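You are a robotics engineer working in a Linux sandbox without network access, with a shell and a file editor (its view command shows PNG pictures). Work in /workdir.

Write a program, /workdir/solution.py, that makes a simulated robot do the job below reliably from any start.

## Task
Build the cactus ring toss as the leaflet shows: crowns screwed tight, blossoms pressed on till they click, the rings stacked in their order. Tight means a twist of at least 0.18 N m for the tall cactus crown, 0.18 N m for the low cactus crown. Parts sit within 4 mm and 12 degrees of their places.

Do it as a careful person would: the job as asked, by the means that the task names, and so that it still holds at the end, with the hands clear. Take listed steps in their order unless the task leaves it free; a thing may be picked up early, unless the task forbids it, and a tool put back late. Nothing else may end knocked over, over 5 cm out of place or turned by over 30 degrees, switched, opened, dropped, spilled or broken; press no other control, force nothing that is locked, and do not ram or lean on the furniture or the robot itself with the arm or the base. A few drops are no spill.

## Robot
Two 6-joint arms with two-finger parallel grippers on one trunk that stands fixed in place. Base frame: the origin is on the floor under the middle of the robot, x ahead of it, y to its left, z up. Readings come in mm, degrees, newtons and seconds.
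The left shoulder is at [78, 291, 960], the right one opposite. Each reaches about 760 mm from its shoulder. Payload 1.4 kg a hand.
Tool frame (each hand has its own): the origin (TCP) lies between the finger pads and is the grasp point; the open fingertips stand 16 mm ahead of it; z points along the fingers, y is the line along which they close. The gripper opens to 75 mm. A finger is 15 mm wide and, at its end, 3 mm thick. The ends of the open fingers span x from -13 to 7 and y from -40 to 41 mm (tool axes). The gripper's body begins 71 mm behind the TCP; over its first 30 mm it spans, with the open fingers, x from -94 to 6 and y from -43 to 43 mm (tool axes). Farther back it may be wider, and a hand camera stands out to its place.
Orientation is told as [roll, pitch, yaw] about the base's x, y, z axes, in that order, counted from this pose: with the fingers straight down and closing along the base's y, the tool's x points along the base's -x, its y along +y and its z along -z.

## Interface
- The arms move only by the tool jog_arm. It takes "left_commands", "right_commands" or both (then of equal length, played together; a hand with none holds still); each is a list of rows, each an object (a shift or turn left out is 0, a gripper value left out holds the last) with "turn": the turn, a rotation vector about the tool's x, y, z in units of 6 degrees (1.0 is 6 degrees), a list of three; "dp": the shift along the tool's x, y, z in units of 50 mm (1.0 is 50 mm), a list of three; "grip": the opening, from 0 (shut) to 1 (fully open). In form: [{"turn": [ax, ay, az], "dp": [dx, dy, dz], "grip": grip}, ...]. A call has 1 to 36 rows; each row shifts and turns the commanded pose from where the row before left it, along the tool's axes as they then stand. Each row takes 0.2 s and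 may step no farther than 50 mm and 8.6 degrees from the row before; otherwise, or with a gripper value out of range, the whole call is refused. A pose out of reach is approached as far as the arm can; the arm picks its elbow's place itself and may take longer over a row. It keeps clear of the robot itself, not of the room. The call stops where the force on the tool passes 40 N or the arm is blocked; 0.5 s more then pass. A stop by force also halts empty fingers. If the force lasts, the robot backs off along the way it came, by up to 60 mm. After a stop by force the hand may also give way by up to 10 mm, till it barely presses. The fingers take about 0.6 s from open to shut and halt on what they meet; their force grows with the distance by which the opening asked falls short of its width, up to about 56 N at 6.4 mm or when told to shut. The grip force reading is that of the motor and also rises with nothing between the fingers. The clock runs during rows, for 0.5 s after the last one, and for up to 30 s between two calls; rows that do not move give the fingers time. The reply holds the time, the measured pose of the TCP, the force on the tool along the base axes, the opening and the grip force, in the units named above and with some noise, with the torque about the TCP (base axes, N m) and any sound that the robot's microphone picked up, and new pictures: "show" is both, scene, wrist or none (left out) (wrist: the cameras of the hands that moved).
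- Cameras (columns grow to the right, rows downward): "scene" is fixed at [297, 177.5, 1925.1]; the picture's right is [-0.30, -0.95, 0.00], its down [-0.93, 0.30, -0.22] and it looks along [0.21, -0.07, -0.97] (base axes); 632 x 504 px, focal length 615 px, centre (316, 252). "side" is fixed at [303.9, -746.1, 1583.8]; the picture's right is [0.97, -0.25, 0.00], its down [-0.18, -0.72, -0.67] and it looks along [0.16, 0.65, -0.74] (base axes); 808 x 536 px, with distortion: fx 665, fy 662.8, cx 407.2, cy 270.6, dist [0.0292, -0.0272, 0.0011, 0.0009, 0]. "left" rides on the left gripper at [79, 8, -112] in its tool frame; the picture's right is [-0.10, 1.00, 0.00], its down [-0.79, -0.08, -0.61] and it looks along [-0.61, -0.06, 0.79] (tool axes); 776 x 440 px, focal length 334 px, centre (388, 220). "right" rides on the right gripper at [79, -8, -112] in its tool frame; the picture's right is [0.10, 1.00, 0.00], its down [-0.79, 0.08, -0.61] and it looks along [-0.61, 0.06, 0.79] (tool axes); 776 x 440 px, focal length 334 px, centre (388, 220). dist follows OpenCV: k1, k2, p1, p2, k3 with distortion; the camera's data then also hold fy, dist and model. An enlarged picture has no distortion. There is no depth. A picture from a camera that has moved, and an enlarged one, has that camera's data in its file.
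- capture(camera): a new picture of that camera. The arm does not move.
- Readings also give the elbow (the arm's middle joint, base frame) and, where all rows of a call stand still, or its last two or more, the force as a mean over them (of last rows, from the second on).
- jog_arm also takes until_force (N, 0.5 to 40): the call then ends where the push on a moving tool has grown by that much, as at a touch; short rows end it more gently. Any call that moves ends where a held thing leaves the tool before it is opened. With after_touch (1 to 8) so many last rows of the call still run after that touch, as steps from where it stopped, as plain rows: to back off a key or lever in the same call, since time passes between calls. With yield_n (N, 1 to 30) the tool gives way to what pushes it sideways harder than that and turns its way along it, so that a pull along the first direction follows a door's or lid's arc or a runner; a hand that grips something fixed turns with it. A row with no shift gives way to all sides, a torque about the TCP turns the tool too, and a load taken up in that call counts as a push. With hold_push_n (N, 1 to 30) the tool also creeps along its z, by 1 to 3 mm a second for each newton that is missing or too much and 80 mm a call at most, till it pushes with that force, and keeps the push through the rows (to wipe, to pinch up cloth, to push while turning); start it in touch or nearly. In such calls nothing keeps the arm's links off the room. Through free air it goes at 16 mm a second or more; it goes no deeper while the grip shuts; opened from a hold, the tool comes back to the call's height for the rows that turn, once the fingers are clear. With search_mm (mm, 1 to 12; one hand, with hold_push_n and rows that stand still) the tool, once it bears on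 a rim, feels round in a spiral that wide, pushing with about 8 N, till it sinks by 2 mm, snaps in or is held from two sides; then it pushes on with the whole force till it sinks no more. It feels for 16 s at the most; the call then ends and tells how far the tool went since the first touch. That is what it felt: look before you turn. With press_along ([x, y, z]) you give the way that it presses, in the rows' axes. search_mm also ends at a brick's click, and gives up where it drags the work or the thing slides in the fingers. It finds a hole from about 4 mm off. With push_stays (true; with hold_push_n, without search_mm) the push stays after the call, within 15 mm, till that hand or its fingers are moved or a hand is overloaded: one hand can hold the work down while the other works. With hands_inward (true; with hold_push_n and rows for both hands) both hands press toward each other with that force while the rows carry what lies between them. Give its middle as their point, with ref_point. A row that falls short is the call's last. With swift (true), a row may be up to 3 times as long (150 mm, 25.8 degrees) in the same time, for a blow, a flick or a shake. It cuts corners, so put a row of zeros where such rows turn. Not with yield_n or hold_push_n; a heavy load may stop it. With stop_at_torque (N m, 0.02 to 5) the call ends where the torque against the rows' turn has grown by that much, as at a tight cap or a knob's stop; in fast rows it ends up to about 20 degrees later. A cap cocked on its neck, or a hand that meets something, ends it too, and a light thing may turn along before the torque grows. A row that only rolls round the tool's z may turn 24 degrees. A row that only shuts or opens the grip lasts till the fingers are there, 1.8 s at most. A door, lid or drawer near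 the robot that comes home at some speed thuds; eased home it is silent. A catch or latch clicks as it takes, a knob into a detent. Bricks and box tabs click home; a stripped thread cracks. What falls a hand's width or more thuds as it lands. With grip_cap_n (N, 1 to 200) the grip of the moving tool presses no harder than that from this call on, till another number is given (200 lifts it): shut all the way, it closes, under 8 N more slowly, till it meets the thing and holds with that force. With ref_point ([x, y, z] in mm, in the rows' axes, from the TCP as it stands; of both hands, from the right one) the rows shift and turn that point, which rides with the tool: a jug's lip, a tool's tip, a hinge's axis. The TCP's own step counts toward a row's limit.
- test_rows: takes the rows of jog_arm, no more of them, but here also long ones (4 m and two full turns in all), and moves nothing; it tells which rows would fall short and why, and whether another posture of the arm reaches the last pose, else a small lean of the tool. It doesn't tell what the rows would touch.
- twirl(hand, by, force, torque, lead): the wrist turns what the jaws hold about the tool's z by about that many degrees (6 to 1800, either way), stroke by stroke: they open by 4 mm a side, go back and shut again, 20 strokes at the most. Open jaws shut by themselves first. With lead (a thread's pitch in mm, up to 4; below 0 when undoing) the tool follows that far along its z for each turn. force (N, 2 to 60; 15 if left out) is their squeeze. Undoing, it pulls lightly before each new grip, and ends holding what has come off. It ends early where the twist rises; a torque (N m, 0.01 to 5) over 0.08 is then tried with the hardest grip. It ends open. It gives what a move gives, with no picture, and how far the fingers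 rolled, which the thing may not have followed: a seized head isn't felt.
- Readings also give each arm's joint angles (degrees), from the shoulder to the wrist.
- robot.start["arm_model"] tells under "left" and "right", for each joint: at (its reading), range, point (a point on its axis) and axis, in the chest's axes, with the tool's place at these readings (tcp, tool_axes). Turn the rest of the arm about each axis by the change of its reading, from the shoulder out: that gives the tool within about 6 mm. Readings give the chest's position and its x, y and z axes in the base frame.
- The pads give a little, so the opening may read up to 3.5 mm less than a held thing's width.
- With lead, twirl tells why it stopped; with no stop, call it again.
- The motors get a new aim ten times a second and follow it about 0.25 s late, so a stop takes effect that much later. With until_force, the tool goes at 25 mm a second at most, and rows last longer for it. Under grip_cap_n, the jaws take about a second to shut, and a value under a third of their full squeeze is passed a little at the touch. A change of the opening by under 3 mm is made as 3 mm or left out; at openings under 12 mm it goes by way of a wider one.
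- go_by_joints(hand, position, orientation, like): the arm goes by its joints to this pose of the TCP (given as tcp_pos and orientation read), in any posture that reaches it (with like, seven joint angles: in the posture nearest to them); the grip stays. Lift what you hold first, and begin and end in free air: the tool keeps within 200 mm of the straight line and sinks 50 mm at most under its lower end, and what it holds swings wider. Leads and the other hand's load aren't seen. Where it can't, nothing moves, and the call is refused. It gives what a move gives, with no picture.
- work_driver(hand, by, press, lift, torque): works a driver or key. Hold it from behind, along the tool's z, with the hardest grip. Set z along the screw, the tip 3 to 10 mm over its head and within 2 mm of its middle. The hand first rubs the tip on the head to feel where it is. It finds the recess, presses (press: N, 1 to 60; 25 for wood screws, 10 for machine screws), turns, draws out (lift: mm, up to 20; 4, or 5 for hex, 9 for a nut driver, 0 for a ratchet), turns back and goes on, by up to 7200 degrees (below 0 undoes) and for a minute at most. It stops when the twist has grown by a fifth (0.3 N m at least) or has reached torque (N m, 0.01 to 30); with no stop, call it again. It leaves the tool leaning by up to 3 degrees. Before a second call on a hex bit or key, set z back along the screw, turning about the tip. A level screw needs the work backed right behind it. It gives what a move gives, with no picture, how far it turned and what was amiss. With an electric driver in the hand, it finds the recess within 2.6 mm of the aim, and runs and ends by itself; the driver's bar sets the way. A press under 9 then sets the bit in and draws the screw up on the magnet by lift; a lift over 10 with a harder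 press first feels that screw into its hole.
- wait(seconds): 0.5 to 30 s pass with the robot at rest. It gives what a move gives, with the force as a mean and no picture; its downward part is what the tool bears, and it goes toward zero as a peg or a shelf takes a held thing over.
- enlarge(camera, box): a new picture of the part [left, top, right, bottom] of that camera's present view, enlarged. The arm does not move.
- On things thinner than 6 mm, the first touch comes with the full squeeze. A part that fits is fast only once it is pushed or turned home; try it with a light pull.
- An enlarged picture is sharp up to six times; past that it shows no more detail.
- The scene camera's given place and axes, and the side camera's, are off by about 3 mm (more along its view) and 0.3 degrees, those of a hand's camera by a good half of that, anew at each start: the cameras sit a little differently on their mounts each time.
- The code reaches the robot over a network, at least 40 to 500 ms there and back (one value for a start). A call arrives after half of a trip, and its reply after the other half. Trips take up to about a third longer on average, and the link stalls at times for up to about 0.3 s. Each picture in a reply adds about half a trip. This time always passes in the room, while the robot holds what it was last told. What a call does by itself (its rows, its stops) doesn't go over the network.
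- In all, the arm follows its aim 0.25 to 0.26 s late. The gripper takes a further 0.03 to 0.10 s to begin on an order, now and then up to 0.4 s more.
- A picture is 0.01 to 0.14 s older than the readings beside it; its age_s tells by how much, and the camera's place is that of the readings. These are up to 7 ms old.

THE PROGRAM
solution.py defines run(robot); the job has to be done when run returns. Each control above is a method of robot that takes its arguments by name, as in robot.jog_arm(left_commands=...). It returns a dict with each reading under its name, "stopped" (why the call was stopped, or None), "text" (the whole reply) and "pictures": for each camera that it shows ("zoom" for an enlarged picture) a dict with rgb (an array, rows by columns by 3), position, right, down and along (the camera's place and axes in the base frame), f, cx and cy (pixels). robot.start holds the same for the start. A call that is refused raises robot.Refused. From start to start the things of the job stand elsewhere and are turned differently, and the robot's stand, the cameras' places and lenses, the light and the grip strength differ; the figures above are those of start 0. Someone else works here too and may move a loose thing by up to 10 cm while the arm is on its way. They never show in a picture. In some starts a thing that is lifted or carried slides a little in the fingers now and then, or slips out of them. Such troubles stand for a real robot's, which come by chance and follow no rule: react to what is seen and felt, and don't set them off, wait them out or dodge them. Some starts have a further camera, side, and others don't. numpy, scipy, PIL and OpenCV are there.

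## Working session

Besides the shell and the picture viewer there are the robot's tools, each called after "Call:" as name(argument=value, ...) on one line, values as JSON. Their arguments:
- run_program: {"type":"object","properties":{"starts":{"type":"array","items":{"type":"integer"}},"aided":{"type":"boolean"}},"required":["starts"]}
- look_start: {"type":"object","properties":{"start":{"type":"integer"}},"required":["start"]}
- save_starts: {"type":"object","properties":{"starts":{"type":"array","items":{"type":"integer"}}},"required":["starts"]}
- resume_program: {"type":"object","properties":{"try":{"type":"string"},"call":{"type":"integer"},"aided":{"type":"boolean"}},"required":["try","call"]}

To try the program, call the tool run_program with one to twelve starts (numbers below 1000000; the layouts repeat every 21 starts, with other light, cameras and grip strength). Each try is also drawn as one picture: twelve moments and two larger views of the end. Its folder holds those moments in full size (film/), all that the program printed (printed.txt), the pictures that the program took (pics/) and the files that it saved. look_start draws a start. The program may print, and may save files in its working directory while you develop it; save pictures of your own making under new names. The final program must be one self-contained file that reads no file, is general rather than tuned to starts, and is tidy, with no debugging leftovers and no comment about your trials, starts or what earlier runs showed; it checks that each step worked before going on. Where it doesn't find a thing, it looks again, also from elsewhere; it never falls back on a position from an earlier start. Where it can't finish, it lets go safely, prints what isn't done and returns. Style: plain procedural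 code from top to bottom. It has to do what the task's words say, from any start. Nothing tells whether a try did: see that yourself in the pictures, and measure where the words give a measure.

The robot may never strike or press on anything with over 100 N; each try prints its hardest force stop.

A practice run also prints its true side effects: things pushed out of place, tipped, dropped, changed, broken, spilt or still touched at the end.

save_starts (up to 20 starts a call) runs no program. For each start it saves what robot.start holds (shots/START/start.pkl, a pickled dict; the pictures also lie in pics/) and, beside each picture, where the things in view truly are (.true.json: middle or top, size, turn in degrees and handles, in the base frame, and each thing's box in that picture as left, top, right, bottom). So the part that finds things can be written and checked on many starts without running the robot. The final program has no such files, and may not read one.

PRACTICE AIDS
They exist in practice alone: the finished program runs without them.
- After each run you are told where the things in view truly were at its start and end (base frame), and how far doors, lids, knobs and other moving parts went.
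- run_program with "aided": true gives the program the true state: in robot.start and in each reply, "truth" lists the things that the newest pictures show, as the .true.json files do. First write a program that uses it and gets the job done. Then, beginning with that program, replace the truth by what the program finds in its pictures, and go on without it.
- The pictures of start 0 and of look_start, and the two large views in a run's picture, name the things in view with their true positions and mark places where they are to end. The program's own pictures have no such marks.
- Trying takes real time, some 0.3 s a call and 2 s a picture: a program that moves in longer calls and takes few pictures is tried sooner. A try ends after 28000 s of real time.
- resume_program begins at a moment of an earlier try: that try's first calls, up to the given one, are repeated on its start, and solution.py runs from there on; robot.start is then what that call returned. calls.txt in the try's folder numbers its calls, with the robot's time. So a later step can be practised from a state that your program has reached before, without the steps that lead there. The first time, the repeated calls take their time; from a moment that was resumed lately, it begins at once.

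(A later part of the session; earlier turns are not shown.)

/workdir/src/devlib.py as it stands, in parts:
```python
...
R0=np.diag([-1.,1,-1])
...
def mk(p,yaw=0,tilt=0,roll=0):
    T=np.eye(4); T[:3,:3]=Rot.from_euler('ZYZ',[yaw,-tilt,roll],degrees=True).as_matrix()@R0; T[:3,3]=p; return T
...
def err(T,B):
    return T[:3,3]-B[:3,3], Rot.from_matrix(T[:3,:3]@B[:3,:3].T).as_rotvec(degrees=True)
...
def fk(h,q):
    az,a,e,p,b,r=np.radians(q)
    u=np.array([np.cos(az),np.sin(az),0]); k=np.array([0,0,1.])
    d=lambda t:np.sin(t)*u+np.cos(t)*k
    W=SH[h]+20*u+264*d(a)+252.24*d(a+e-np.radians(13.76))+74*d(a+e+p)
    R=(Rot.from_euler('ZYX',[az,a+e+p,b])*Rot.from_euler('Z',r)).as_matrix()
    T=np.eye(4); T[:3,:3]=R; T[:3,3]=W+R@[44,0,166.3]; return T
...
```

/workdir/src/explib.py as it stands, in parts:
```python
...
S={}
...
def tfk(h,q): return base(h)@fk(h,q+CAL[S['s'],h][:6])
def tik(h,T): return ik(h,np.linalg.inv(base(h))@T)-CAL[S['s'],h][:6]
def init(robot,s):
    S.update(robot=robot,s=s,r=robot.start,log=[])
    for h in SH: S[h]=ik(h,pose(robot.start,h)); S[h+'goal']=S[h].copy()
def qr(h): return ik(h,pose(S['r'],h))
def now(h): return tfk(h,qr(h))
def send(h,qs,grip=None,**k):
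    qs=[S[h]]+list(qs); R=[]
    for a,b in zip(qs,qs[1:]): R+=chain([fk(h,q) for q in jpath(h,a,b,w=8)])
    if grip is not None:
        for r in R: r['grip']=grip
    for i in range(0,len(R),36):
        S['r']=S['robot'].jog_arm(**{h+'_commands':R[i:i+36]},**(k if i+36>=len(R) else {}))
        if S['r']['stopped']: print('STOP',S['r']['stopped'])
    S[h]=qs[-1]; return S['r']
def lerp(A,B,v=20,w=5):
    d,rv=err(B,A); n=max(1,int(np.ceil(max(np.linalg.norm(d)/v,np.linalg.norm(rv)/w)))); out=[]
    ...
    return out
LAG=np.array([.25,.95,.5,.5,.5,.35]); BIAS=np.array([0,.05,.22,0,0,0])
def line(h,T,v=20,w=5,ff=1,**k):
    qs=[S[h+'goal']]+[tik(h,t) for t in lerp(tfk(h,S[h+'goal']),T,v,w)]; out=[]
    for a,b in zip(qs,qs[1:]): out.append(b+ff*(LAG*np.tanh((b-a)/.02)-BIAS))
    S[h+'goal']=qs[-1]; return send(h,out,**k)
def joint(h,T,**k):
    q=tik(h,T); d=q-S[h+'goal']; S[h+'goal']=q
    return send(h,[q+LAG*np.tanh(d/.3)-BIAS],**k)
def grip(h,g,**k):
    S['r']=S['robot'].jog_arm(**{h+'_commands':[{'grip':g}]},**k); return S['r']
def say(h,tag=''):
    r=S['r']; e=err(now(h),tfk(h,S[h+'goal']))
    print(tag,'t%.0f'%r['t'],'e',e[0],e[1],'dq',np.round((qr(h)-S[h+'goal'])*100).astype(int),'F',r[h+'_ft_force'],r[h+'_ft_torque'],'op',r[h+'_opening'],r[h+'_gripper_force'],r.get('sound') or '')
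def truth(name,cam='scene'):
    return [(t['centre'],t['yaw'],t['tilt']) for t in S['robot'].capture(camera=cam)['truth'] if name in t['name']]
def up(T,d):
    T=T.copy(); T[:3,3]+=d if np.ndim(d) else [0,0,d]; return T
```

```bash
cd /workdir && cut -c1-260 runs/010_start1/printed.txt | head -100
```

```text
joint t6 e [ 1.4 -0.  -0.1] [-0.1 -0.2  0.1] dq [  4  13  -2 -36  -5  -8] F [0.0, -0.6, 1.4] [-0.04, 0.11, 0.03] op 75.0 0.0 
{'stopped': None, 'text': 'every row is in reach', 'every row is in reach': '', 'truth': [{'name': 'game board', 'centre': [555.0, 30.0, 795.0], 'size': [360.0, 124.0, 150.0], 'yaw': -90.0, 'tilt': 0, 'foot_top_z': [720.0, 870.0]}, {'name': 'long trunk piece',
t: 5.6
left_tcp_pos: [556.3, 130.3, 960.2]
left_orientation: [1.0, -45.3, -16.4]
left_ft_force: [0.0, -0.6, 1.4]
left_ft_torque: [-0.04, 0.11, 0.03]
left_opening: 75.0
left_gripper_force: 0.0
left_joint angles: [19.7, 26.0, 0.0, 86.2, 22.6, 93.4, 2.3]
left_elbow: [188.1, 254.1, 1197.0]
right_tcp_pos: [192.3, -564.9, 1012.6]
right_orientation: [-3.2, 0.3, -49.7]
right_ft_force: [-1.2, 3.6, -1.1]
right_ft_torque: [-0.02, -0.05, -0.04]
right_opening: 75.0
right_gripper_force: 0.0
right_joint angles: [-60.1, 14.9, 0.0, 80.3, 84.4, 93.2, -10.4]
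right_elbow: [104.0, -375.8, 1215.0]
left joints allow a turn about the tool's z of: [120.0, -120.0]
chest position: [-0.1, -0.0, 960.0]
chest axes: [[1.0, 0.0, 0.0], [0.0, 1.0, 0.0], [0.0, 0.0, 1.0]]
['stopped', 'text', 't', 'left_tcp_pos', 'left_orientation', 'left_ft_force', 'left_ft_torque', 'left_opening', 'left_gripper_force', 'left_joint angles', 'left_elbow', 'right_tcp_pos', 'right_orientation', 'right_ft_force', 'right_ft_torque', 'right_opening',
ff0 t8 e [ 0.4 -0.3  1.2] [-0.1  0.1  0.1] dq [  1  10 -44  39   5 -11] F [6.2, -2.7, 1.6] [0.01, 0.05, 0.02] op 75.0 0.1 
 t8 e [-0.7  0.2  0.4] [0.1 0.3 0.1] dq [ -1   7 -39  66  -6 -14] F [1.7, -1.5, 1.3] [0.01, 0.06, -0.01] op 75.0 0.0 
 t9 e [-0.4 -0.2  2. ] [0.  0.3 0. ] dq [ -3   3 -63  85   0  -8] F [1.3, -0.5, 0.2] [0.02, 0.04, -0.02] op 75.0 0.1 
 t10 e [-0.9 -0.5  1.7] [0.  0.2 0. ] dq [ -9 -12 -29  56  -5 -11] F [1.6, -0.7, 1.8] [0.04, 0.1, 0.04] op 75.0 0.0 
 t11 e [-0.5 -0.1  2.6] [-0.1  0.1  0.1] dq [  0 -18 -35  58   4 -12] F [1.4, 0.1, 1.3] [0.02, 0.09, 0.01] op 75.0 0.0 
 t12 e [-0.8 -0.2  2.7] [-0.1  0.1  0.1] dq [ -3 -23 -32  59   2 -14] F [1.4, -1.0, 0.5] [0.02, 0.06, 0.01] op 75.0 0.0 
 t13 e [-0.4 -0.2  4. ] [-0.1 -0.1  0.1] dq [ -1 -34 -34  53   2 -12] F [2.4, -0.4, 2.4] [0.04, 0.08, 0.02] op 75.0 0.1 
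 t14 e [-0.6 -0.2  5.1] [-0.1 -0.1  0.1] dq [ -1 -44 -45  74   2 -12] F [1.0, 0.4, 1.3] [0.01, 0.01, 0.06] op 75.0 0.0 
 t15 e [-0.4 -0.1  5.4] [-0.2 -0.2  0.1] dq [  0 -49 -39  63   2 -11] F [1.9, -0.3, 1.2] [0.03, 0.07, 0.05] op 75.0 0.1 
ff0.7 t16 e [ 0.  -0.9  0.5] [-0.1  0.2 -0. ] dq [ -6  15 -41  40   7  -9] F [0.8, 0.0, 0.5] [0.06, 0.06, 0.02] op 75.0 0.0 
 t17 e [-0.8  0.1 -0.2] [0.  0.2 0. ] dq [-1  1 -9 33  1 -6] F [-0.7, 0.9, 0.9] [0.0, 0.03, -0.03] op 75.0 0.1 
 t18 e [-0.8 -0.3  0.2] [0.  0.3 0. ] dq [ -6   2 -20  43  -2 -10] F [-3.4, -0.2, 0.8] [-0.01, 0.02, 0.01] op 75.0 0.1 
 t19 e [-0.  -0.3  1.2] [-0.1 -0.   0.1] dq [ -1  -7 -14  16   3 -12] F [0.0, -0.6, 2.7] [0.05, 0.06, 0.05] op 75.0 0.0 
 t20 e [-0.2 -0.3  2.8] [-0.1 -0.   0.1] dq [ -1 -18 -35  47   3 -12] F [-0.4, -1.2, 1.2] [0.0, 0.08, 0.01] op 75.0 0.0 
 t21 e [-0.4 -0.6  1.6] [-0.1 -0.  -0. ] dq [ -4 -14 -13  22   7  -7] F [2.3, -0.3, 2.4] [0.01, 0.09, 0.03] op 75.0 0.1 
 t22 e [-0.3 -0.6  1.8] [-0.1 -0.  -0. ] dq [ -3 -14 -18  27   8  -7] F [0.0, -0.2, 2.2] [0.05, 0.07, 0.02] op 75.0 0.1 
 t23 e [ 0.  -0.7  2.1] [-0.1 -0.  -0. ] dq [ -4  -8 -34  36   8  -7] F [-0.5, -0.7, 2.2] [0.04, 0.03, -0.01] op 75.0 0.0 
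 t24 e [-1.  -1.   1.6] [-0.   0.1  0. ] dq [-15 -18 -13  37 -10 -16] F [1.1, -0.9, 2.7] [0.06, 0.12, -0.01] op 75.0 0.0 
ff1 t25 e [ 0.8 -2.1  3.7] [-0.2 -0.7  0. ] dq [-23 -32   3 -45 -19 -17] F [-0.4, -0.8, 3.1] [-0.02, 0.09, -0.05] op 75.0 0.0 
 t26 e [-0.4 -0.9  1.3] [-0.1 -0.2  0. ] dq [-13 -24  17 -18 -10 -13] F [0.4, 0.7, 2.0] [0.03, 0.03, -0.02] op 75.0 0.1 
 t27 e [-1.  -0.3 -2.2] [0.  0.2 0. ] dq [ -8   0  43 -28  -5 -11] F [-3.3, 1.4, 0.5] [0.0, 0.03, -0.03] op 75.0 0.0 
 t28 e [-0.2 -0.7 -0.2] [-0. -0.  0.] dq [-10  -2  11 -14  -6 -11] F [-0.2, 0.8, 1.4] [-0.03, 0.07, 0.01] op 75.0 0.0 
 t29 e [-0.4 -1.  -0.5] [-0. -0.  0.] dq [-13  -1  17 -20  -9 -14] F [1.0, 0.0, 1.7] [0.02, 0.08, -0.02] op 75.0 0.1 
 t30 e [-0.3 -1.2 -0.8] [-0.   0.1 -0.1] dq [-14  10   1  -6  -2  -7] F [-0.1, 0.9, 1.5] [0.01, 0.08, -0.01] op 75.0 0.0 
 t31 e [-1.  -1.  -1.1] [ 0.   0.2 -0.1] dq [-14   1  15  -2  -2  -8] F [0.8, -0.7, 0.5] [0.0, 0.08, -0.06] op 75.0 0.1 
 t32 e [-1.  -1.1 -1.2] [-0.   0.1 -0.1] dq [-15  -4  32 -22  -3  -8] F [0.7, 0.0, 1.9] [0.01, 0.09, -0.04] op 75.0 0.0 
 t32 e [-1.  -1.4 -0.4] [-0.   0.1 -0.1] dq [-19  -6  15  -4  -6 -11] F [0.8, -0.4, 1.3] [0.02, 0.09, 0.01] op 75.0 0.1 
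rep t35 e [-0.4 -1.3  0.1] [-0.1  0.1 -0. ] dq [-13   4 -12  13   2 -14] F [0.2, -0.1, 1.7] [0.01, 0.06, 0.0] op 75.0 0.1 
rep t38 e [-0.1 -2.  -0.5] [-0.1  0.2 -0.1] dq [-19  25 -35  24   5 -11] F [1.6, -1.2, 1.7] [0.0, 0.06, 0.01] op 75.0 0.0 
rep t40 e [-0.5 -1.8 -1.7] [-0.1  0.2 -0.1] dq [-18  19   2  -6   5 -11] F [0.5, -0.8, 1.0] [0.02, 0.06, -0.01] op 75.0 0.1 
rep t43 e [ 0.1 -2.1 -0.4] [-0.1  0.2 -0.1] dq [-19  30 -44  29   5 -12] F [1.4, 0.3, 2.1] [0.02, 0.1, -0.05] op 75.0 0.0 
repfast t45 e [ 1.  -2.3  1.8] [-0.2 -0.5  0.1] dq [-26  -6  -4 -44 -27 -27] F [-3.7, 0.5, 1.0] [0.04, 0.02, 0.01] op 75.0 0.0 
repfast t47 e [ 0.8 -2.   0.9] [ 0.  -0.1 -0. ] dq [-22  24 -54  26 -18 -13] F [-0.3, 0.4, 1.4] [0.04, 0.04, -0.01] op 75.0 0.0 
repfast t49 e [ 1.5 -2.1  2.9] [-0.2 -0.5  0.1] dq [-21  -2 -34 -18 -24 -24] F [-0.2, 0.4, 2.5] [0.09, 0.09, -0.08] op 75.0 0.1 
gbj t50 e [ 1.9 -2.6 -8.2] [0.1 0.6 0.1] dq [-29 130 -36 -30 -25 -34] F [4.2, -0.3, -1.7] [-0.08, -0.05, -0.02] op 75.0 0.1 
t: 50.2
left_tcp_pos: [556.9, 147.8, 961.7]
left_orientation: [1.0, -44.3, -16.4]
left_ft_force: [4.2, -0.3, -1.7]
left_ft_torque: [-0.08, -0.05, -0.02]
left_opening: 75.0
left_gripper_force: 0.1
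left
gbj t51 e [ 2.4 -1.7 -8.5] [0.1 0.7 0.2] dq [-13 136 -37 -35 -11 -30] F [3.3, -1.4, 0.1] [-0.03, -0.04, 0.03] op 75.0 0.0 
t: 51.0
left_tcp_pos: [557.4, 148.7, 961.4]
left_orientation: [0.9, -44.3, -16.3]
left_ft_force: [3.3, -1.4, 0.1]
left_ft_torque: [-0.03, -0.04, 0.03]
left_opening: 75.0
left_gripper_force: 0.0
left_j
after t52 e [ 0.5 -0.4 -5.4] [ 0.4  0.3 -0.2] dq [ -8  52  23 -31  -8  24] F [-4.5, 2.0, -3.2] [-0.04, -0.15, -0.08] op 75.0 0.1 
STOP stopped in row 9 (left hand): the force on the tool passed its limit at 40 N (the readings are from after the stop); the commanded pose is now the measured one
low t58 e [ 0.4 -0.2  4. ] [0.  0.  0.3] dq [ -3 -62 -16  80 -15 -26] F [1.3, -0.9, -0.4] [0.03, 0.02, 0.01] op 0.0 0.1 
[([555.0, 30.0, 795.0], -90.0, 0)]
push t59 e [-7.9  0.6  7.1] [ 0.   2.  -0.3] dq [   2 -155  -11  360   71    1] F [-4.6, -0.5, 4.0] [0.0, -0.19, 0.1] op 0.0 0.1 
push t60 e [-10.7   0.8   7.2] [ 0.2  2.7 -0.3] dq [  -3 -169  -13  444   81   -5] F [-7.8, 1.3, 4.9] [-0.03, -0.14, 0.04] op 0.0 0.0 
push t61 e [-13.5   0.9   7.2] [ 0.2  3.3 -0.4] dq [  -9 -184   -6  512   90  -11] F [-8.4, 2.2, 5.4] [0.0, -0.16, 0.1] op 0.0 0.0 
push t62 e [-16.4   0.9   7.4] [ 0.3  3.9 -0.4] dq [ -15 -201    3  580   99  -18] F [-9.4, 1.9, 5.9] [0.0, -0.19, 0.07] op 0.0 0.1 
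push t62 e [-19.4   1.1   7.6] [ 0.4  4.4 -0.5] dq [ -20 -225   29  626  112  -14] F [-10.6, 1.9, 6.6] [-0.03, -0.22, 0.07] op 0.0 0.1 
push t63 e [-22.2   1.2   7.8] [ 0.4  5.1 -0.5] dq [ -23 -240   38  691  128  -26] F [-11.0, 3.0, 7.5] [-0.03, -0.24, 0.06] op 0.0 0.0 
push t64 e [-25.1   1.3   7.8] [ 0.4  5.7 -0.5] dq [ -29 -254   47  756  137  -32] F [-11.2, 1.8, 9.6] [-0.03, -0.23, 0.04] op 0.0 0.0 
push t65 e [-28.    1.4   8. ] [ 0.4  6.3 -0.6] dq [ -31 -268   57  819  157  -34] F [-12.4, 2.2, 10.8] [-0.05, -0.27, 0.07] op 0.0 0.0 
push t66 e [-30.9   1.5   8. ] [ 0.5  7.1 -0.6] dq [ -36 -271   39  919  166  -39] F [-14.0, 2.9, 10.3] [-0.08, -0.26, 0.06] op 0.0 0.1 
push t67 e [-33.4   1.6   8.2] [ 0.6  7.6 -0.8] dq [ -40 -284   53  968  179  -34] F [-13.3, 1.3, 10.4] [-0.03, -0.25, 0.05] op 0.0 0.1 
push t68 e [-36.    1.8   8.3] [ 0.6  8.1 -0.7] dq [ -44 -297   67 1016  183  -46] F [-12.6, 2.3, 10.6] [-0.05, -0.18, 0.06] op 0.0 0.1 
push t68 e [-37.6   1.6   8.3] [ 0.7  8.6 -0.8] dq [ -47 -293   47 1081  196  -40] F [-14.6, 1.4, 11.4] [-0.07, -0.24, 0.08] op 0.0 0.1 
push t69 e [-32.8   2.1   8.4] [ 0.5  7.8 -0.8] dq [ -22 -265   16 1004  198  -24] F [-10.1, 1.2, 10.3] [-0.05, -0.07, 0.07] op 0.0 0.1 
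[([561.0, 28.0, 795.0], -92.0, 0)]
 t74 e [ 2.   1.3 13.1] [-0.6 -0.7 -0.2] dq [  50 -118 -118  150   68   40] F [-0.1, -0.9, -1.7] [-0.05, -0.09, 0.05] op 0.0 0.2 
```

View /workdir/runs/010_start1/film.png

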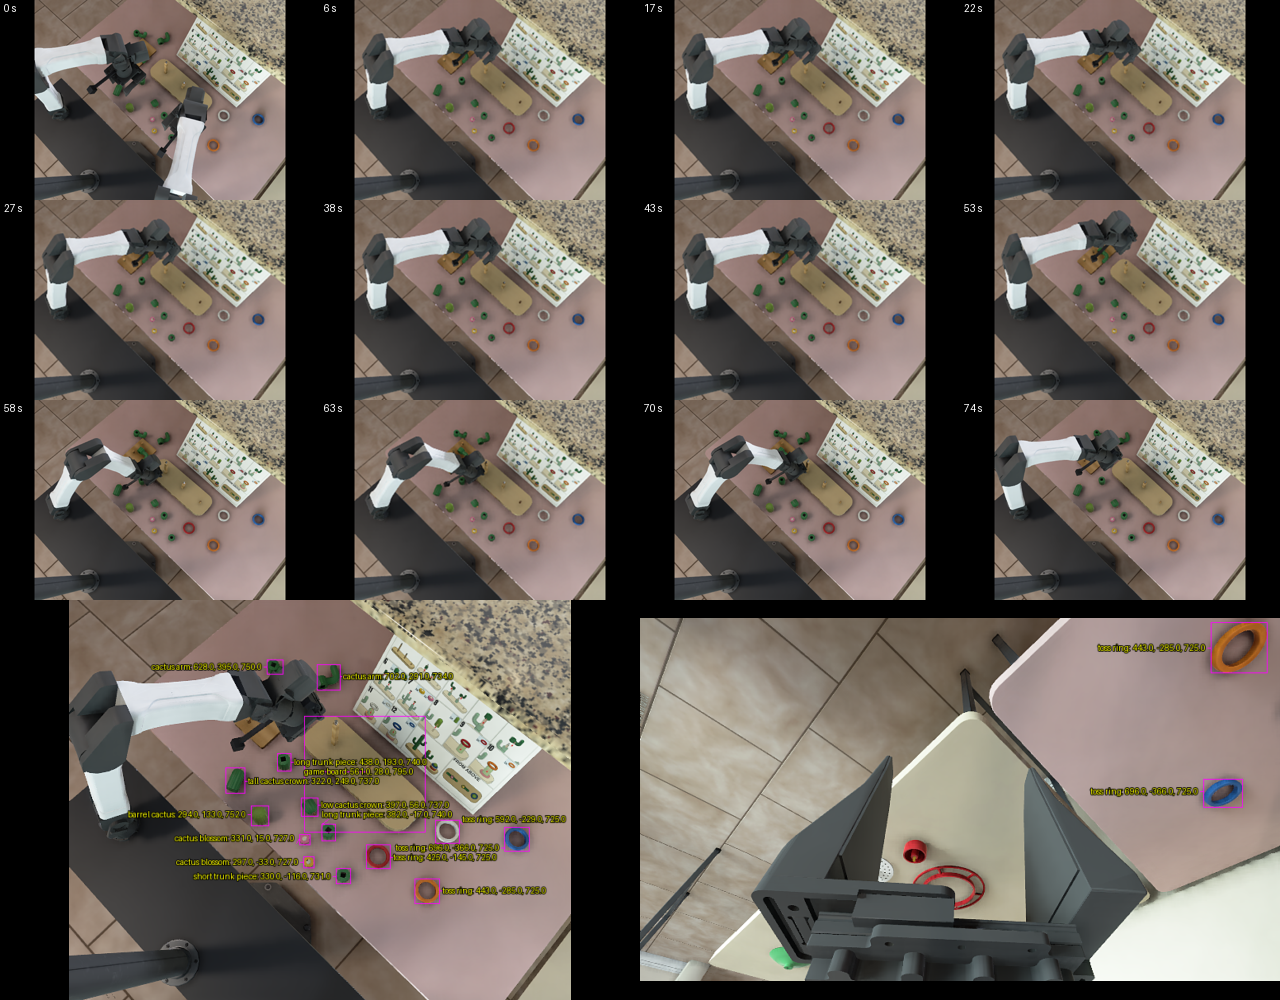

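```bash
cd /workdir
cat > tmp/lay.py <<'EOF'
import json,glob,numpy as np
def things(s): return list({(t['name'],tuple(t['centre'])):t for f in glob.glob(f'shots/{s}/pics/*.true.json') for t in json.load(open(f))['things']}.values())
if __name__=='__main__':
  import matplotlib; matplotlib.use('Agg')
EOF
python - <<'EOF'
import sys; sys.path.insert(0,'tmp')
from lay import *
import cv2
im=np.full((900,1400,3),255,np.uint8)
col={'trunk':(0,160,0),'arm':(0,0,0),'barrel':(0,220,160),'ring':(0,0,255),'crown':(255,0,0),'blossom':(255,0,255)}
for s in range(20):
    T=things(s); B=[t for t in T if t['name']=='game board'][0]; c=np.array(B['centre'][:2]); a=np.radians(B['yaw']); u=np.array([np.cos(a),np.sin(a)])
    D=lambda p:(int(np.hypot(p[0]-60,p[1]-300)),int(np.hypot(p[0]-60,p[1]+300)))
    far=[(t['name'].split()[-1] if 'trunk' not in t['name'] and 'barrel' not in t['name'] else t['name'][:6],min(D(t['centre']))) for t in T if t is not B and min(D(t['centre']))>640]
    print(s,c,B['yaw'],'tall',D(c-105*u),'mid',D(c+15*u),'peg',D(c+130*u),len(T),far)
    if u[1]>0:u=-u
    v=np.array([-u[1],u[0]])
    for t in T:
        for k in col:
            if k in t['name']:
                d=np.array(t['centre'][:2])-c; cv2.circle(im,(int(700+1.2*d@u),int(450-1.2*d@v)),5,col[k],-1)
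cv2.rectangle(im,(700-216,450-74),(700+216,450+74),(0,0,0),1)
for g in range(-500,501,100): cv2.line(im,(700+int(g*1.2),0),(700+int(g*1.2),900),(200,200,200)); cv2.line(im,(0,450+int(g*1.2)),(1400,450+int(g*1.2)),(200,200,200))
cv2.imwrite('tmp/a.png',cv2.resize(im,None,fx=.7,fy=.7,interpolation=cv2.INTER_AREA))
EOF
```

```text
0 [676.  37.] 90.0 tall (717, 658) mid (664, 709) peg (630, 773) 16 [('arm', 756), ('arm', 735), ('ring', 658)]
1 [555.  30.] -90.0 tall (521, 658) mid (571, 586) peg (636, 533) 16 [('arm', 642)]
2 [609. -27.] -89.0 tall (590, 665) mid (647, 606) peg (716, 569) 16 []
3 [613.  40.] -96.0 tall (585, 718) mid (616, 640) peg (665, 579) 16 [('arm', 664)]
4 [685.  97.] -90.0 tall (632, 801) mid (661, 732) peg (708, 679) 16 [('arm', 727), ('ring', 687)]
5 [605. -70.] -90.0 tall (606, 639) mid (667, 585) peg (739, 554) 16 [('arm', 726)]
6 [582.  58.] -90.0 tall (539, 697) mid (581, 624) peg (640, 569) 16 [('arm', 730), ('ring', 645)]
7 [521.  98.] -92.0 tall (474, 684) mid (509, 598) peg (564, 529) 16 []
8 [ 678. -100.] -91.0 tall (686, 690) mid (744, 644) peg (812, 619) 16 [('arm', 648), ('ring', 709)]
9 [607.  31.] -97.0 tall (583, 709) mid (614, 630) peg (663, 568) 16 [('arm', 687)]
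10 [533.  18.] -90.0 tall (505, 634) mid (558, 561) peg (627, 508) 16 []
11 [532.  68.] -91.0 tall (490, 669) mid (532, 589) peg (593, 526) 16 [('arm', 732)]
12 [513.  50.] -86.0 tall (468, 636) mid (525, 564) peg (598, 511) 16 [('arm', 666)]
13 [566.  11.] -86.0 tall (531, 649) mid (591, 587) peg (663, 546) 16 [('arm', 665)]
14 [ 489. -131.] -87.0 tall (534, 504) mid (619, 456) peg (710, 437) 16 [('barrel', 650)]
15 [555.  30.] -90.0 tall (521, 658) mid (571, 586) peg (636, 533) 16 [('long t', 684)]
16 [467. 143.] -89.0 tall (408, 681) mid (442, 590) peg (499, 515) 16 [('arm', 658)]
17 [579. -85.] -91.0 tall (591, 611) mid (655, 555) peg (729, 523) 16 [('arm', 685), ('ring', 660)]
18 [564.  32.] -90.0 tall (529, 667) mid (578, 595) peg (642, 542) 16 []
19 [615. -86.] -93.0 tall (627, 644) mid (684, 588) peg (752, 554) 16 [('long t', 714), ('ring', 727)]
```

View /workdir/tmp/a.png

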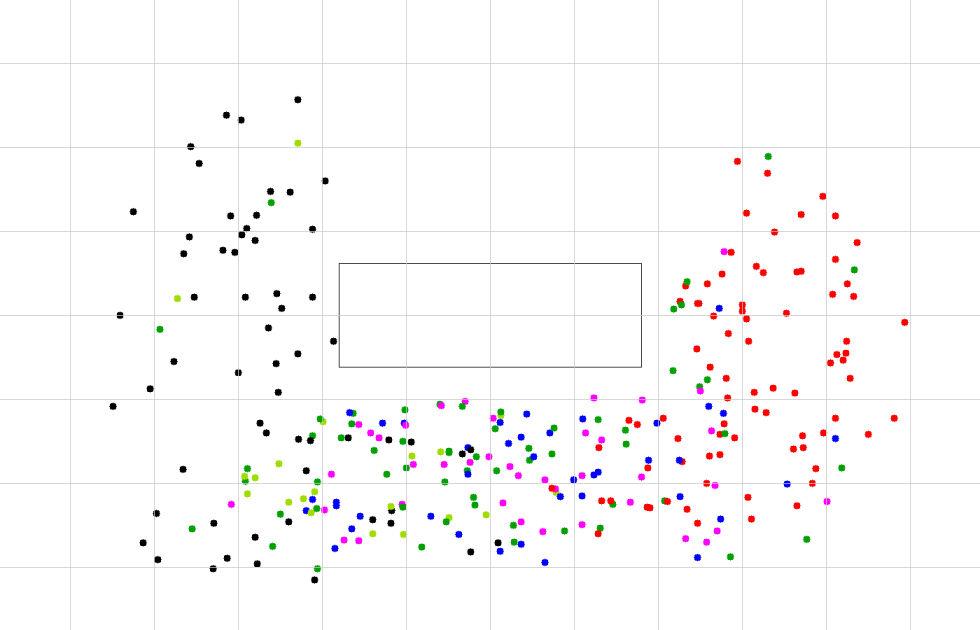

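```bash
cd /workdir && python - <<'EOF'
import sys; sys.path.insert(0,'tmp')
from lay import *
import cv2
for s in (3,10):
    for t in things(s): print(s,t['name'],t['centre'],t['yaw'],t['tilt'])
cv2.imwrite('tmp/a.png',np.hstack([cv2.imread(sorted(glob.glob(f'runs/009_start{s}/pics/*scene.png'))[-1]) for s in (3,10)]))
EOF
ls runs/009_start3/pics | head -8
```

```text
3 game board [613.0, 40.0, 795.0] -96.0 0
3 long trunk piece [457.0, 105.0, 740.0] 102.0 0
3 cactus arm [665.0, 290.0, 746.0] 71.0 90
3 short trunk piece [476.0, -75.0, 731.0] -152.0 0
3 cactus arm [321.0, 281.0, 734.0] 49.0 90
3 long trunk piece [361.0, 38.0, 740.0] 152.0 0
3 cactus arm [723.0, 348.0, 746.0] -67.0 90
3 barrel cactus [378.0, 114.0, 752.0] -114.0 0
3 toss ring [431.0, -315.0, 725.0] -17.0 0
3 toss ring [550.0, -263.0, 725.0] 159.0 0
3 toss ring [469.0, -152.0, 725.0] -69.0 0
3 toss ring [653.0, -404.0, 725.0] 85.0 0
3 tall cactus crown [374.0, -162.0, 737.0] -36.0 90
3 cactus blossom [353.0, -43.0, 727.0] -129.0 0
3 low cactus crown [459.0, 34.0, 737.0] -18.0 90
3 cactus blossom [481.0, 187.0, 727.0] 92.0 0
10 game board [533.0, 18.0, 795.0] -90.0 0
10 long trunk piece [374.0, -28.0, 740.0] 89.0 0
10 cactus arm [622.0, 298.0, 734.0] 77.0 90
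10 short trunk piece [296.0, 268.0, 731.0] 91.0 0
10 cactus arm [475.0, 273.0, 763.0] -90.0 2
10 long trunk piece [245.0, -268.0, 740.0] 5.0 0
10 cactus arm [424.0, 467.0, 734.0] -19.0 90
10 barrel cactus [553.0, 390.0, 752.0] 159.0 0
10 toss ring [493.0, -228.0, 725.0] -171.0 0
10 toss ring [367.0, -256.0, 725.0] -29.0 0
10 toss ring [555.0, -415.0, 725.0] -94.0 0
10 toss ring [375.0, -355.0, 725.0] -56.0 0
10 tall cactus crown [360.0, -171.0, 737.0] 84.0 90
10 cactus blossom [393.0, 160.0, 727.0] -103.0 0
10 low cactus crown [260.0, -19.0, 737.0] -104.0 90
10 cactus blossom [430.0, 48.0, 727.0] -98.0 0
000_left.json
000_left.png
000_right.json
000_right.png
000_scene.json
000_scene.png
000_side.json
000_side.png
```

View /workdir/tmp/a.png

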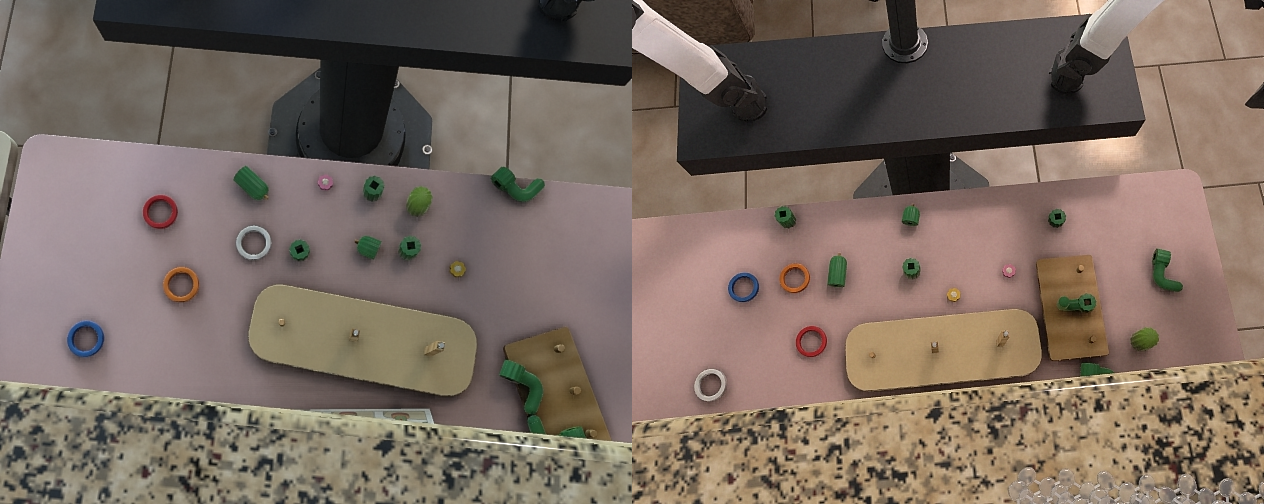

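```bash
cd /workdir && python - <<'EOF'
s=open('src/explib.py').read()
s=s.replace("""        if S['r']['stopped']: print('STOP',S['r']['stopped'])
    S[h]=qs[-1]; return S['r']""","""        if S['r']['stopped']:
            print('STOP',S['r']['stopped']); S[h]=qr(h); S[h+'goal']=qr(h); return S['r']
    S[h]=qs[-1]; r=S['r']; S['log'].append((h,S[h],qr(h),r[h+'_ft_force'],r[h+'_ft_torque'])); return r""")
s=s.replace("LAG=np.array([.25,.95,.5,.5,.5,.35]); BIAS=np.array([0,.05,.22,0,0,0])","LAG=np.array([.18,.8,.45,.45,.4,.25]); BIAS=np.array([0,.05,.1,0,0,0])")
s+='''
def home(h,T):
    q=tik(h,T); G=fk(h,q)
    S['r']=S['robot'].go_by_joints(hand=h,position=list(G[:3,3]),orientation=list(Rot.from_matrix(G[:3,:3]@R0).as_euler('xyz',degrees=True))); S[h]=q; S[h+'goal']=q
def pic(h,name):
    r=S['robot'].capture(camera=h); cv2.imwrite(name+'.png',r['pictures'][h]['rgb'][:,:,::-1]); S.setdefault('pics',{})[name]=(h,r['pictures'][h],{k:v for k,v in S['r'].items() if k not in('pictures','truth')},r['truth']); return r['truth']
def show(tr,name): print('   truth',[(t['name'],t['centre'],t['yaw'],t['tilt']) for t in tr if name in t['name']])
def which(robot):
    c=[t for t in robot.start['truth'] if t['name']=='game board'][0]['centre']; return {555:1,613:3,533:10}[int(c[0])]
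def fix(h,n=2):
    for i in range(n):
        e=S[h+'goal']-qr(h)
        if np.linalg.norm(err(now(h),tfk(h,S[h+'goal']))[0])<.8: break
        send(h,[S[h+'goal']+e+np.sign(e)*LAG*(abs(e)>.08)*.9-BIAS if 0 else np.where(abs(e)>.07,S[h+'goal']+np.sign(e)*LAG-BIAS,S[h])])
def dump(): pickle.dump({k:v for k,v in S.items() if k in('log','pics')},open('log.pkl','wb'))
def about(p,a):
    T=np.eye(4); T[:3,:3]=Rot.from_euler('z',a,degrees=True).as_matrix(); T[:3,3]=np.array(p)-T[:3,:3]@p; return T
'''
open('src/explib.py','w').write(s)
EOF
cat > exp/e5.py <<'EOF'
def run(robot):
    s=which(robot); init(robot,s); h='left'
    home('right',mk([200,-560,1020],-50,0)); home(h,mk([350,250,1000],0,10))
    try: {1:one,3:three,10:ten}[s](robot)
    finally: dump()
def one(robot):
    h='left'; G=mk([438,193,746],-47,40)
    joint(h,up(G,90),grip=.75); line(h,up(G,30)); line(h,G,v=8); say(h,'at'); fix(h); say(h,'fix'); pic(h,'a0')
    grip(h,0,grip_cap_n=15); say(h,'gripped'); line(h,up(G,60)); say(h,'lift'); show(pic(h,'a1'),'long')
    P=mk([555,135.5,870+26],-15,40)
    joint(h,up(G,190)); line(h,up(P,40)); line(h,up(P,8),v=8); say(h,'over'); fix(h); say(h,'fix'); show(pic(h,'a2'),'long')
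    for z in (0,-6,-12,-18,-24,-30,-36,-46):
        line(h,up(P,z),v=3); say(h,'z%d'%z)
    show(pic(h,'a3'),'long'); grip(h,.6); say(h,'open'); print(S['r']['text'][-150:]); show(pic(h,'a4'),'long')
    line(h,up(P,[-60,15,10])); show(pic(h,'a5'),'long'); print(truth('board'))
def three(robot):
    h='left'; G=mk([560,-0+330,800],0,75); G=mk([640,480,850],17,75)
    joint(h,up(G,100)); line(h,G); grip(h,0)
    for z in range(0,90,6):
        line(h,up(G,-z),v=3); say(h,'cam %d'%(850-z)); print(now(h)[:3,3],(now(h)@[79,8,-112,1])[:3])
        if S['r'][h+'_ft_force'][2]>7: break
    pic('side','c0'); pic('scene','c1')
    line(h,up(G,100))
def ten(robot):
    h='left'; grip(h,0)
    A=mk([385,290,742],0,0); joint(h,up(A,150)); line(h,up(A,20)); line(h,up(A,-2),v=4); say(h,'low'); pic('scene','r0')
    for i in range(1,8): line(h,up(A,[8*i,0,-2]),v=4); say(h,'rack')
    line(h,up(A,[0,0,10])); line(h,up(A,200)); home(h,mk([200,560,1020],50,0)); pic('scene','r1')
    h='right'; G=mk([533,-112,765],20,30); joint(h,up(G,150),grip=.5); line(h,up(G,30)); line(h,G,v=5); pic(h,'p0'); grip(h,0); say(h,'peg'); pic(h,'p1')
    for i in range(1,9): line(h,up(G,[-7*i,-5*i,0]),v=4); say(h,'drag')
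    print(truth('board')); grip(h,.5); line(h,up(G,[-56,-40,100])); print(truth('board'))
EOF
cat src/devlib.py src/explib.py exp/e5.py > solution.py
```

```text
(no output)
```

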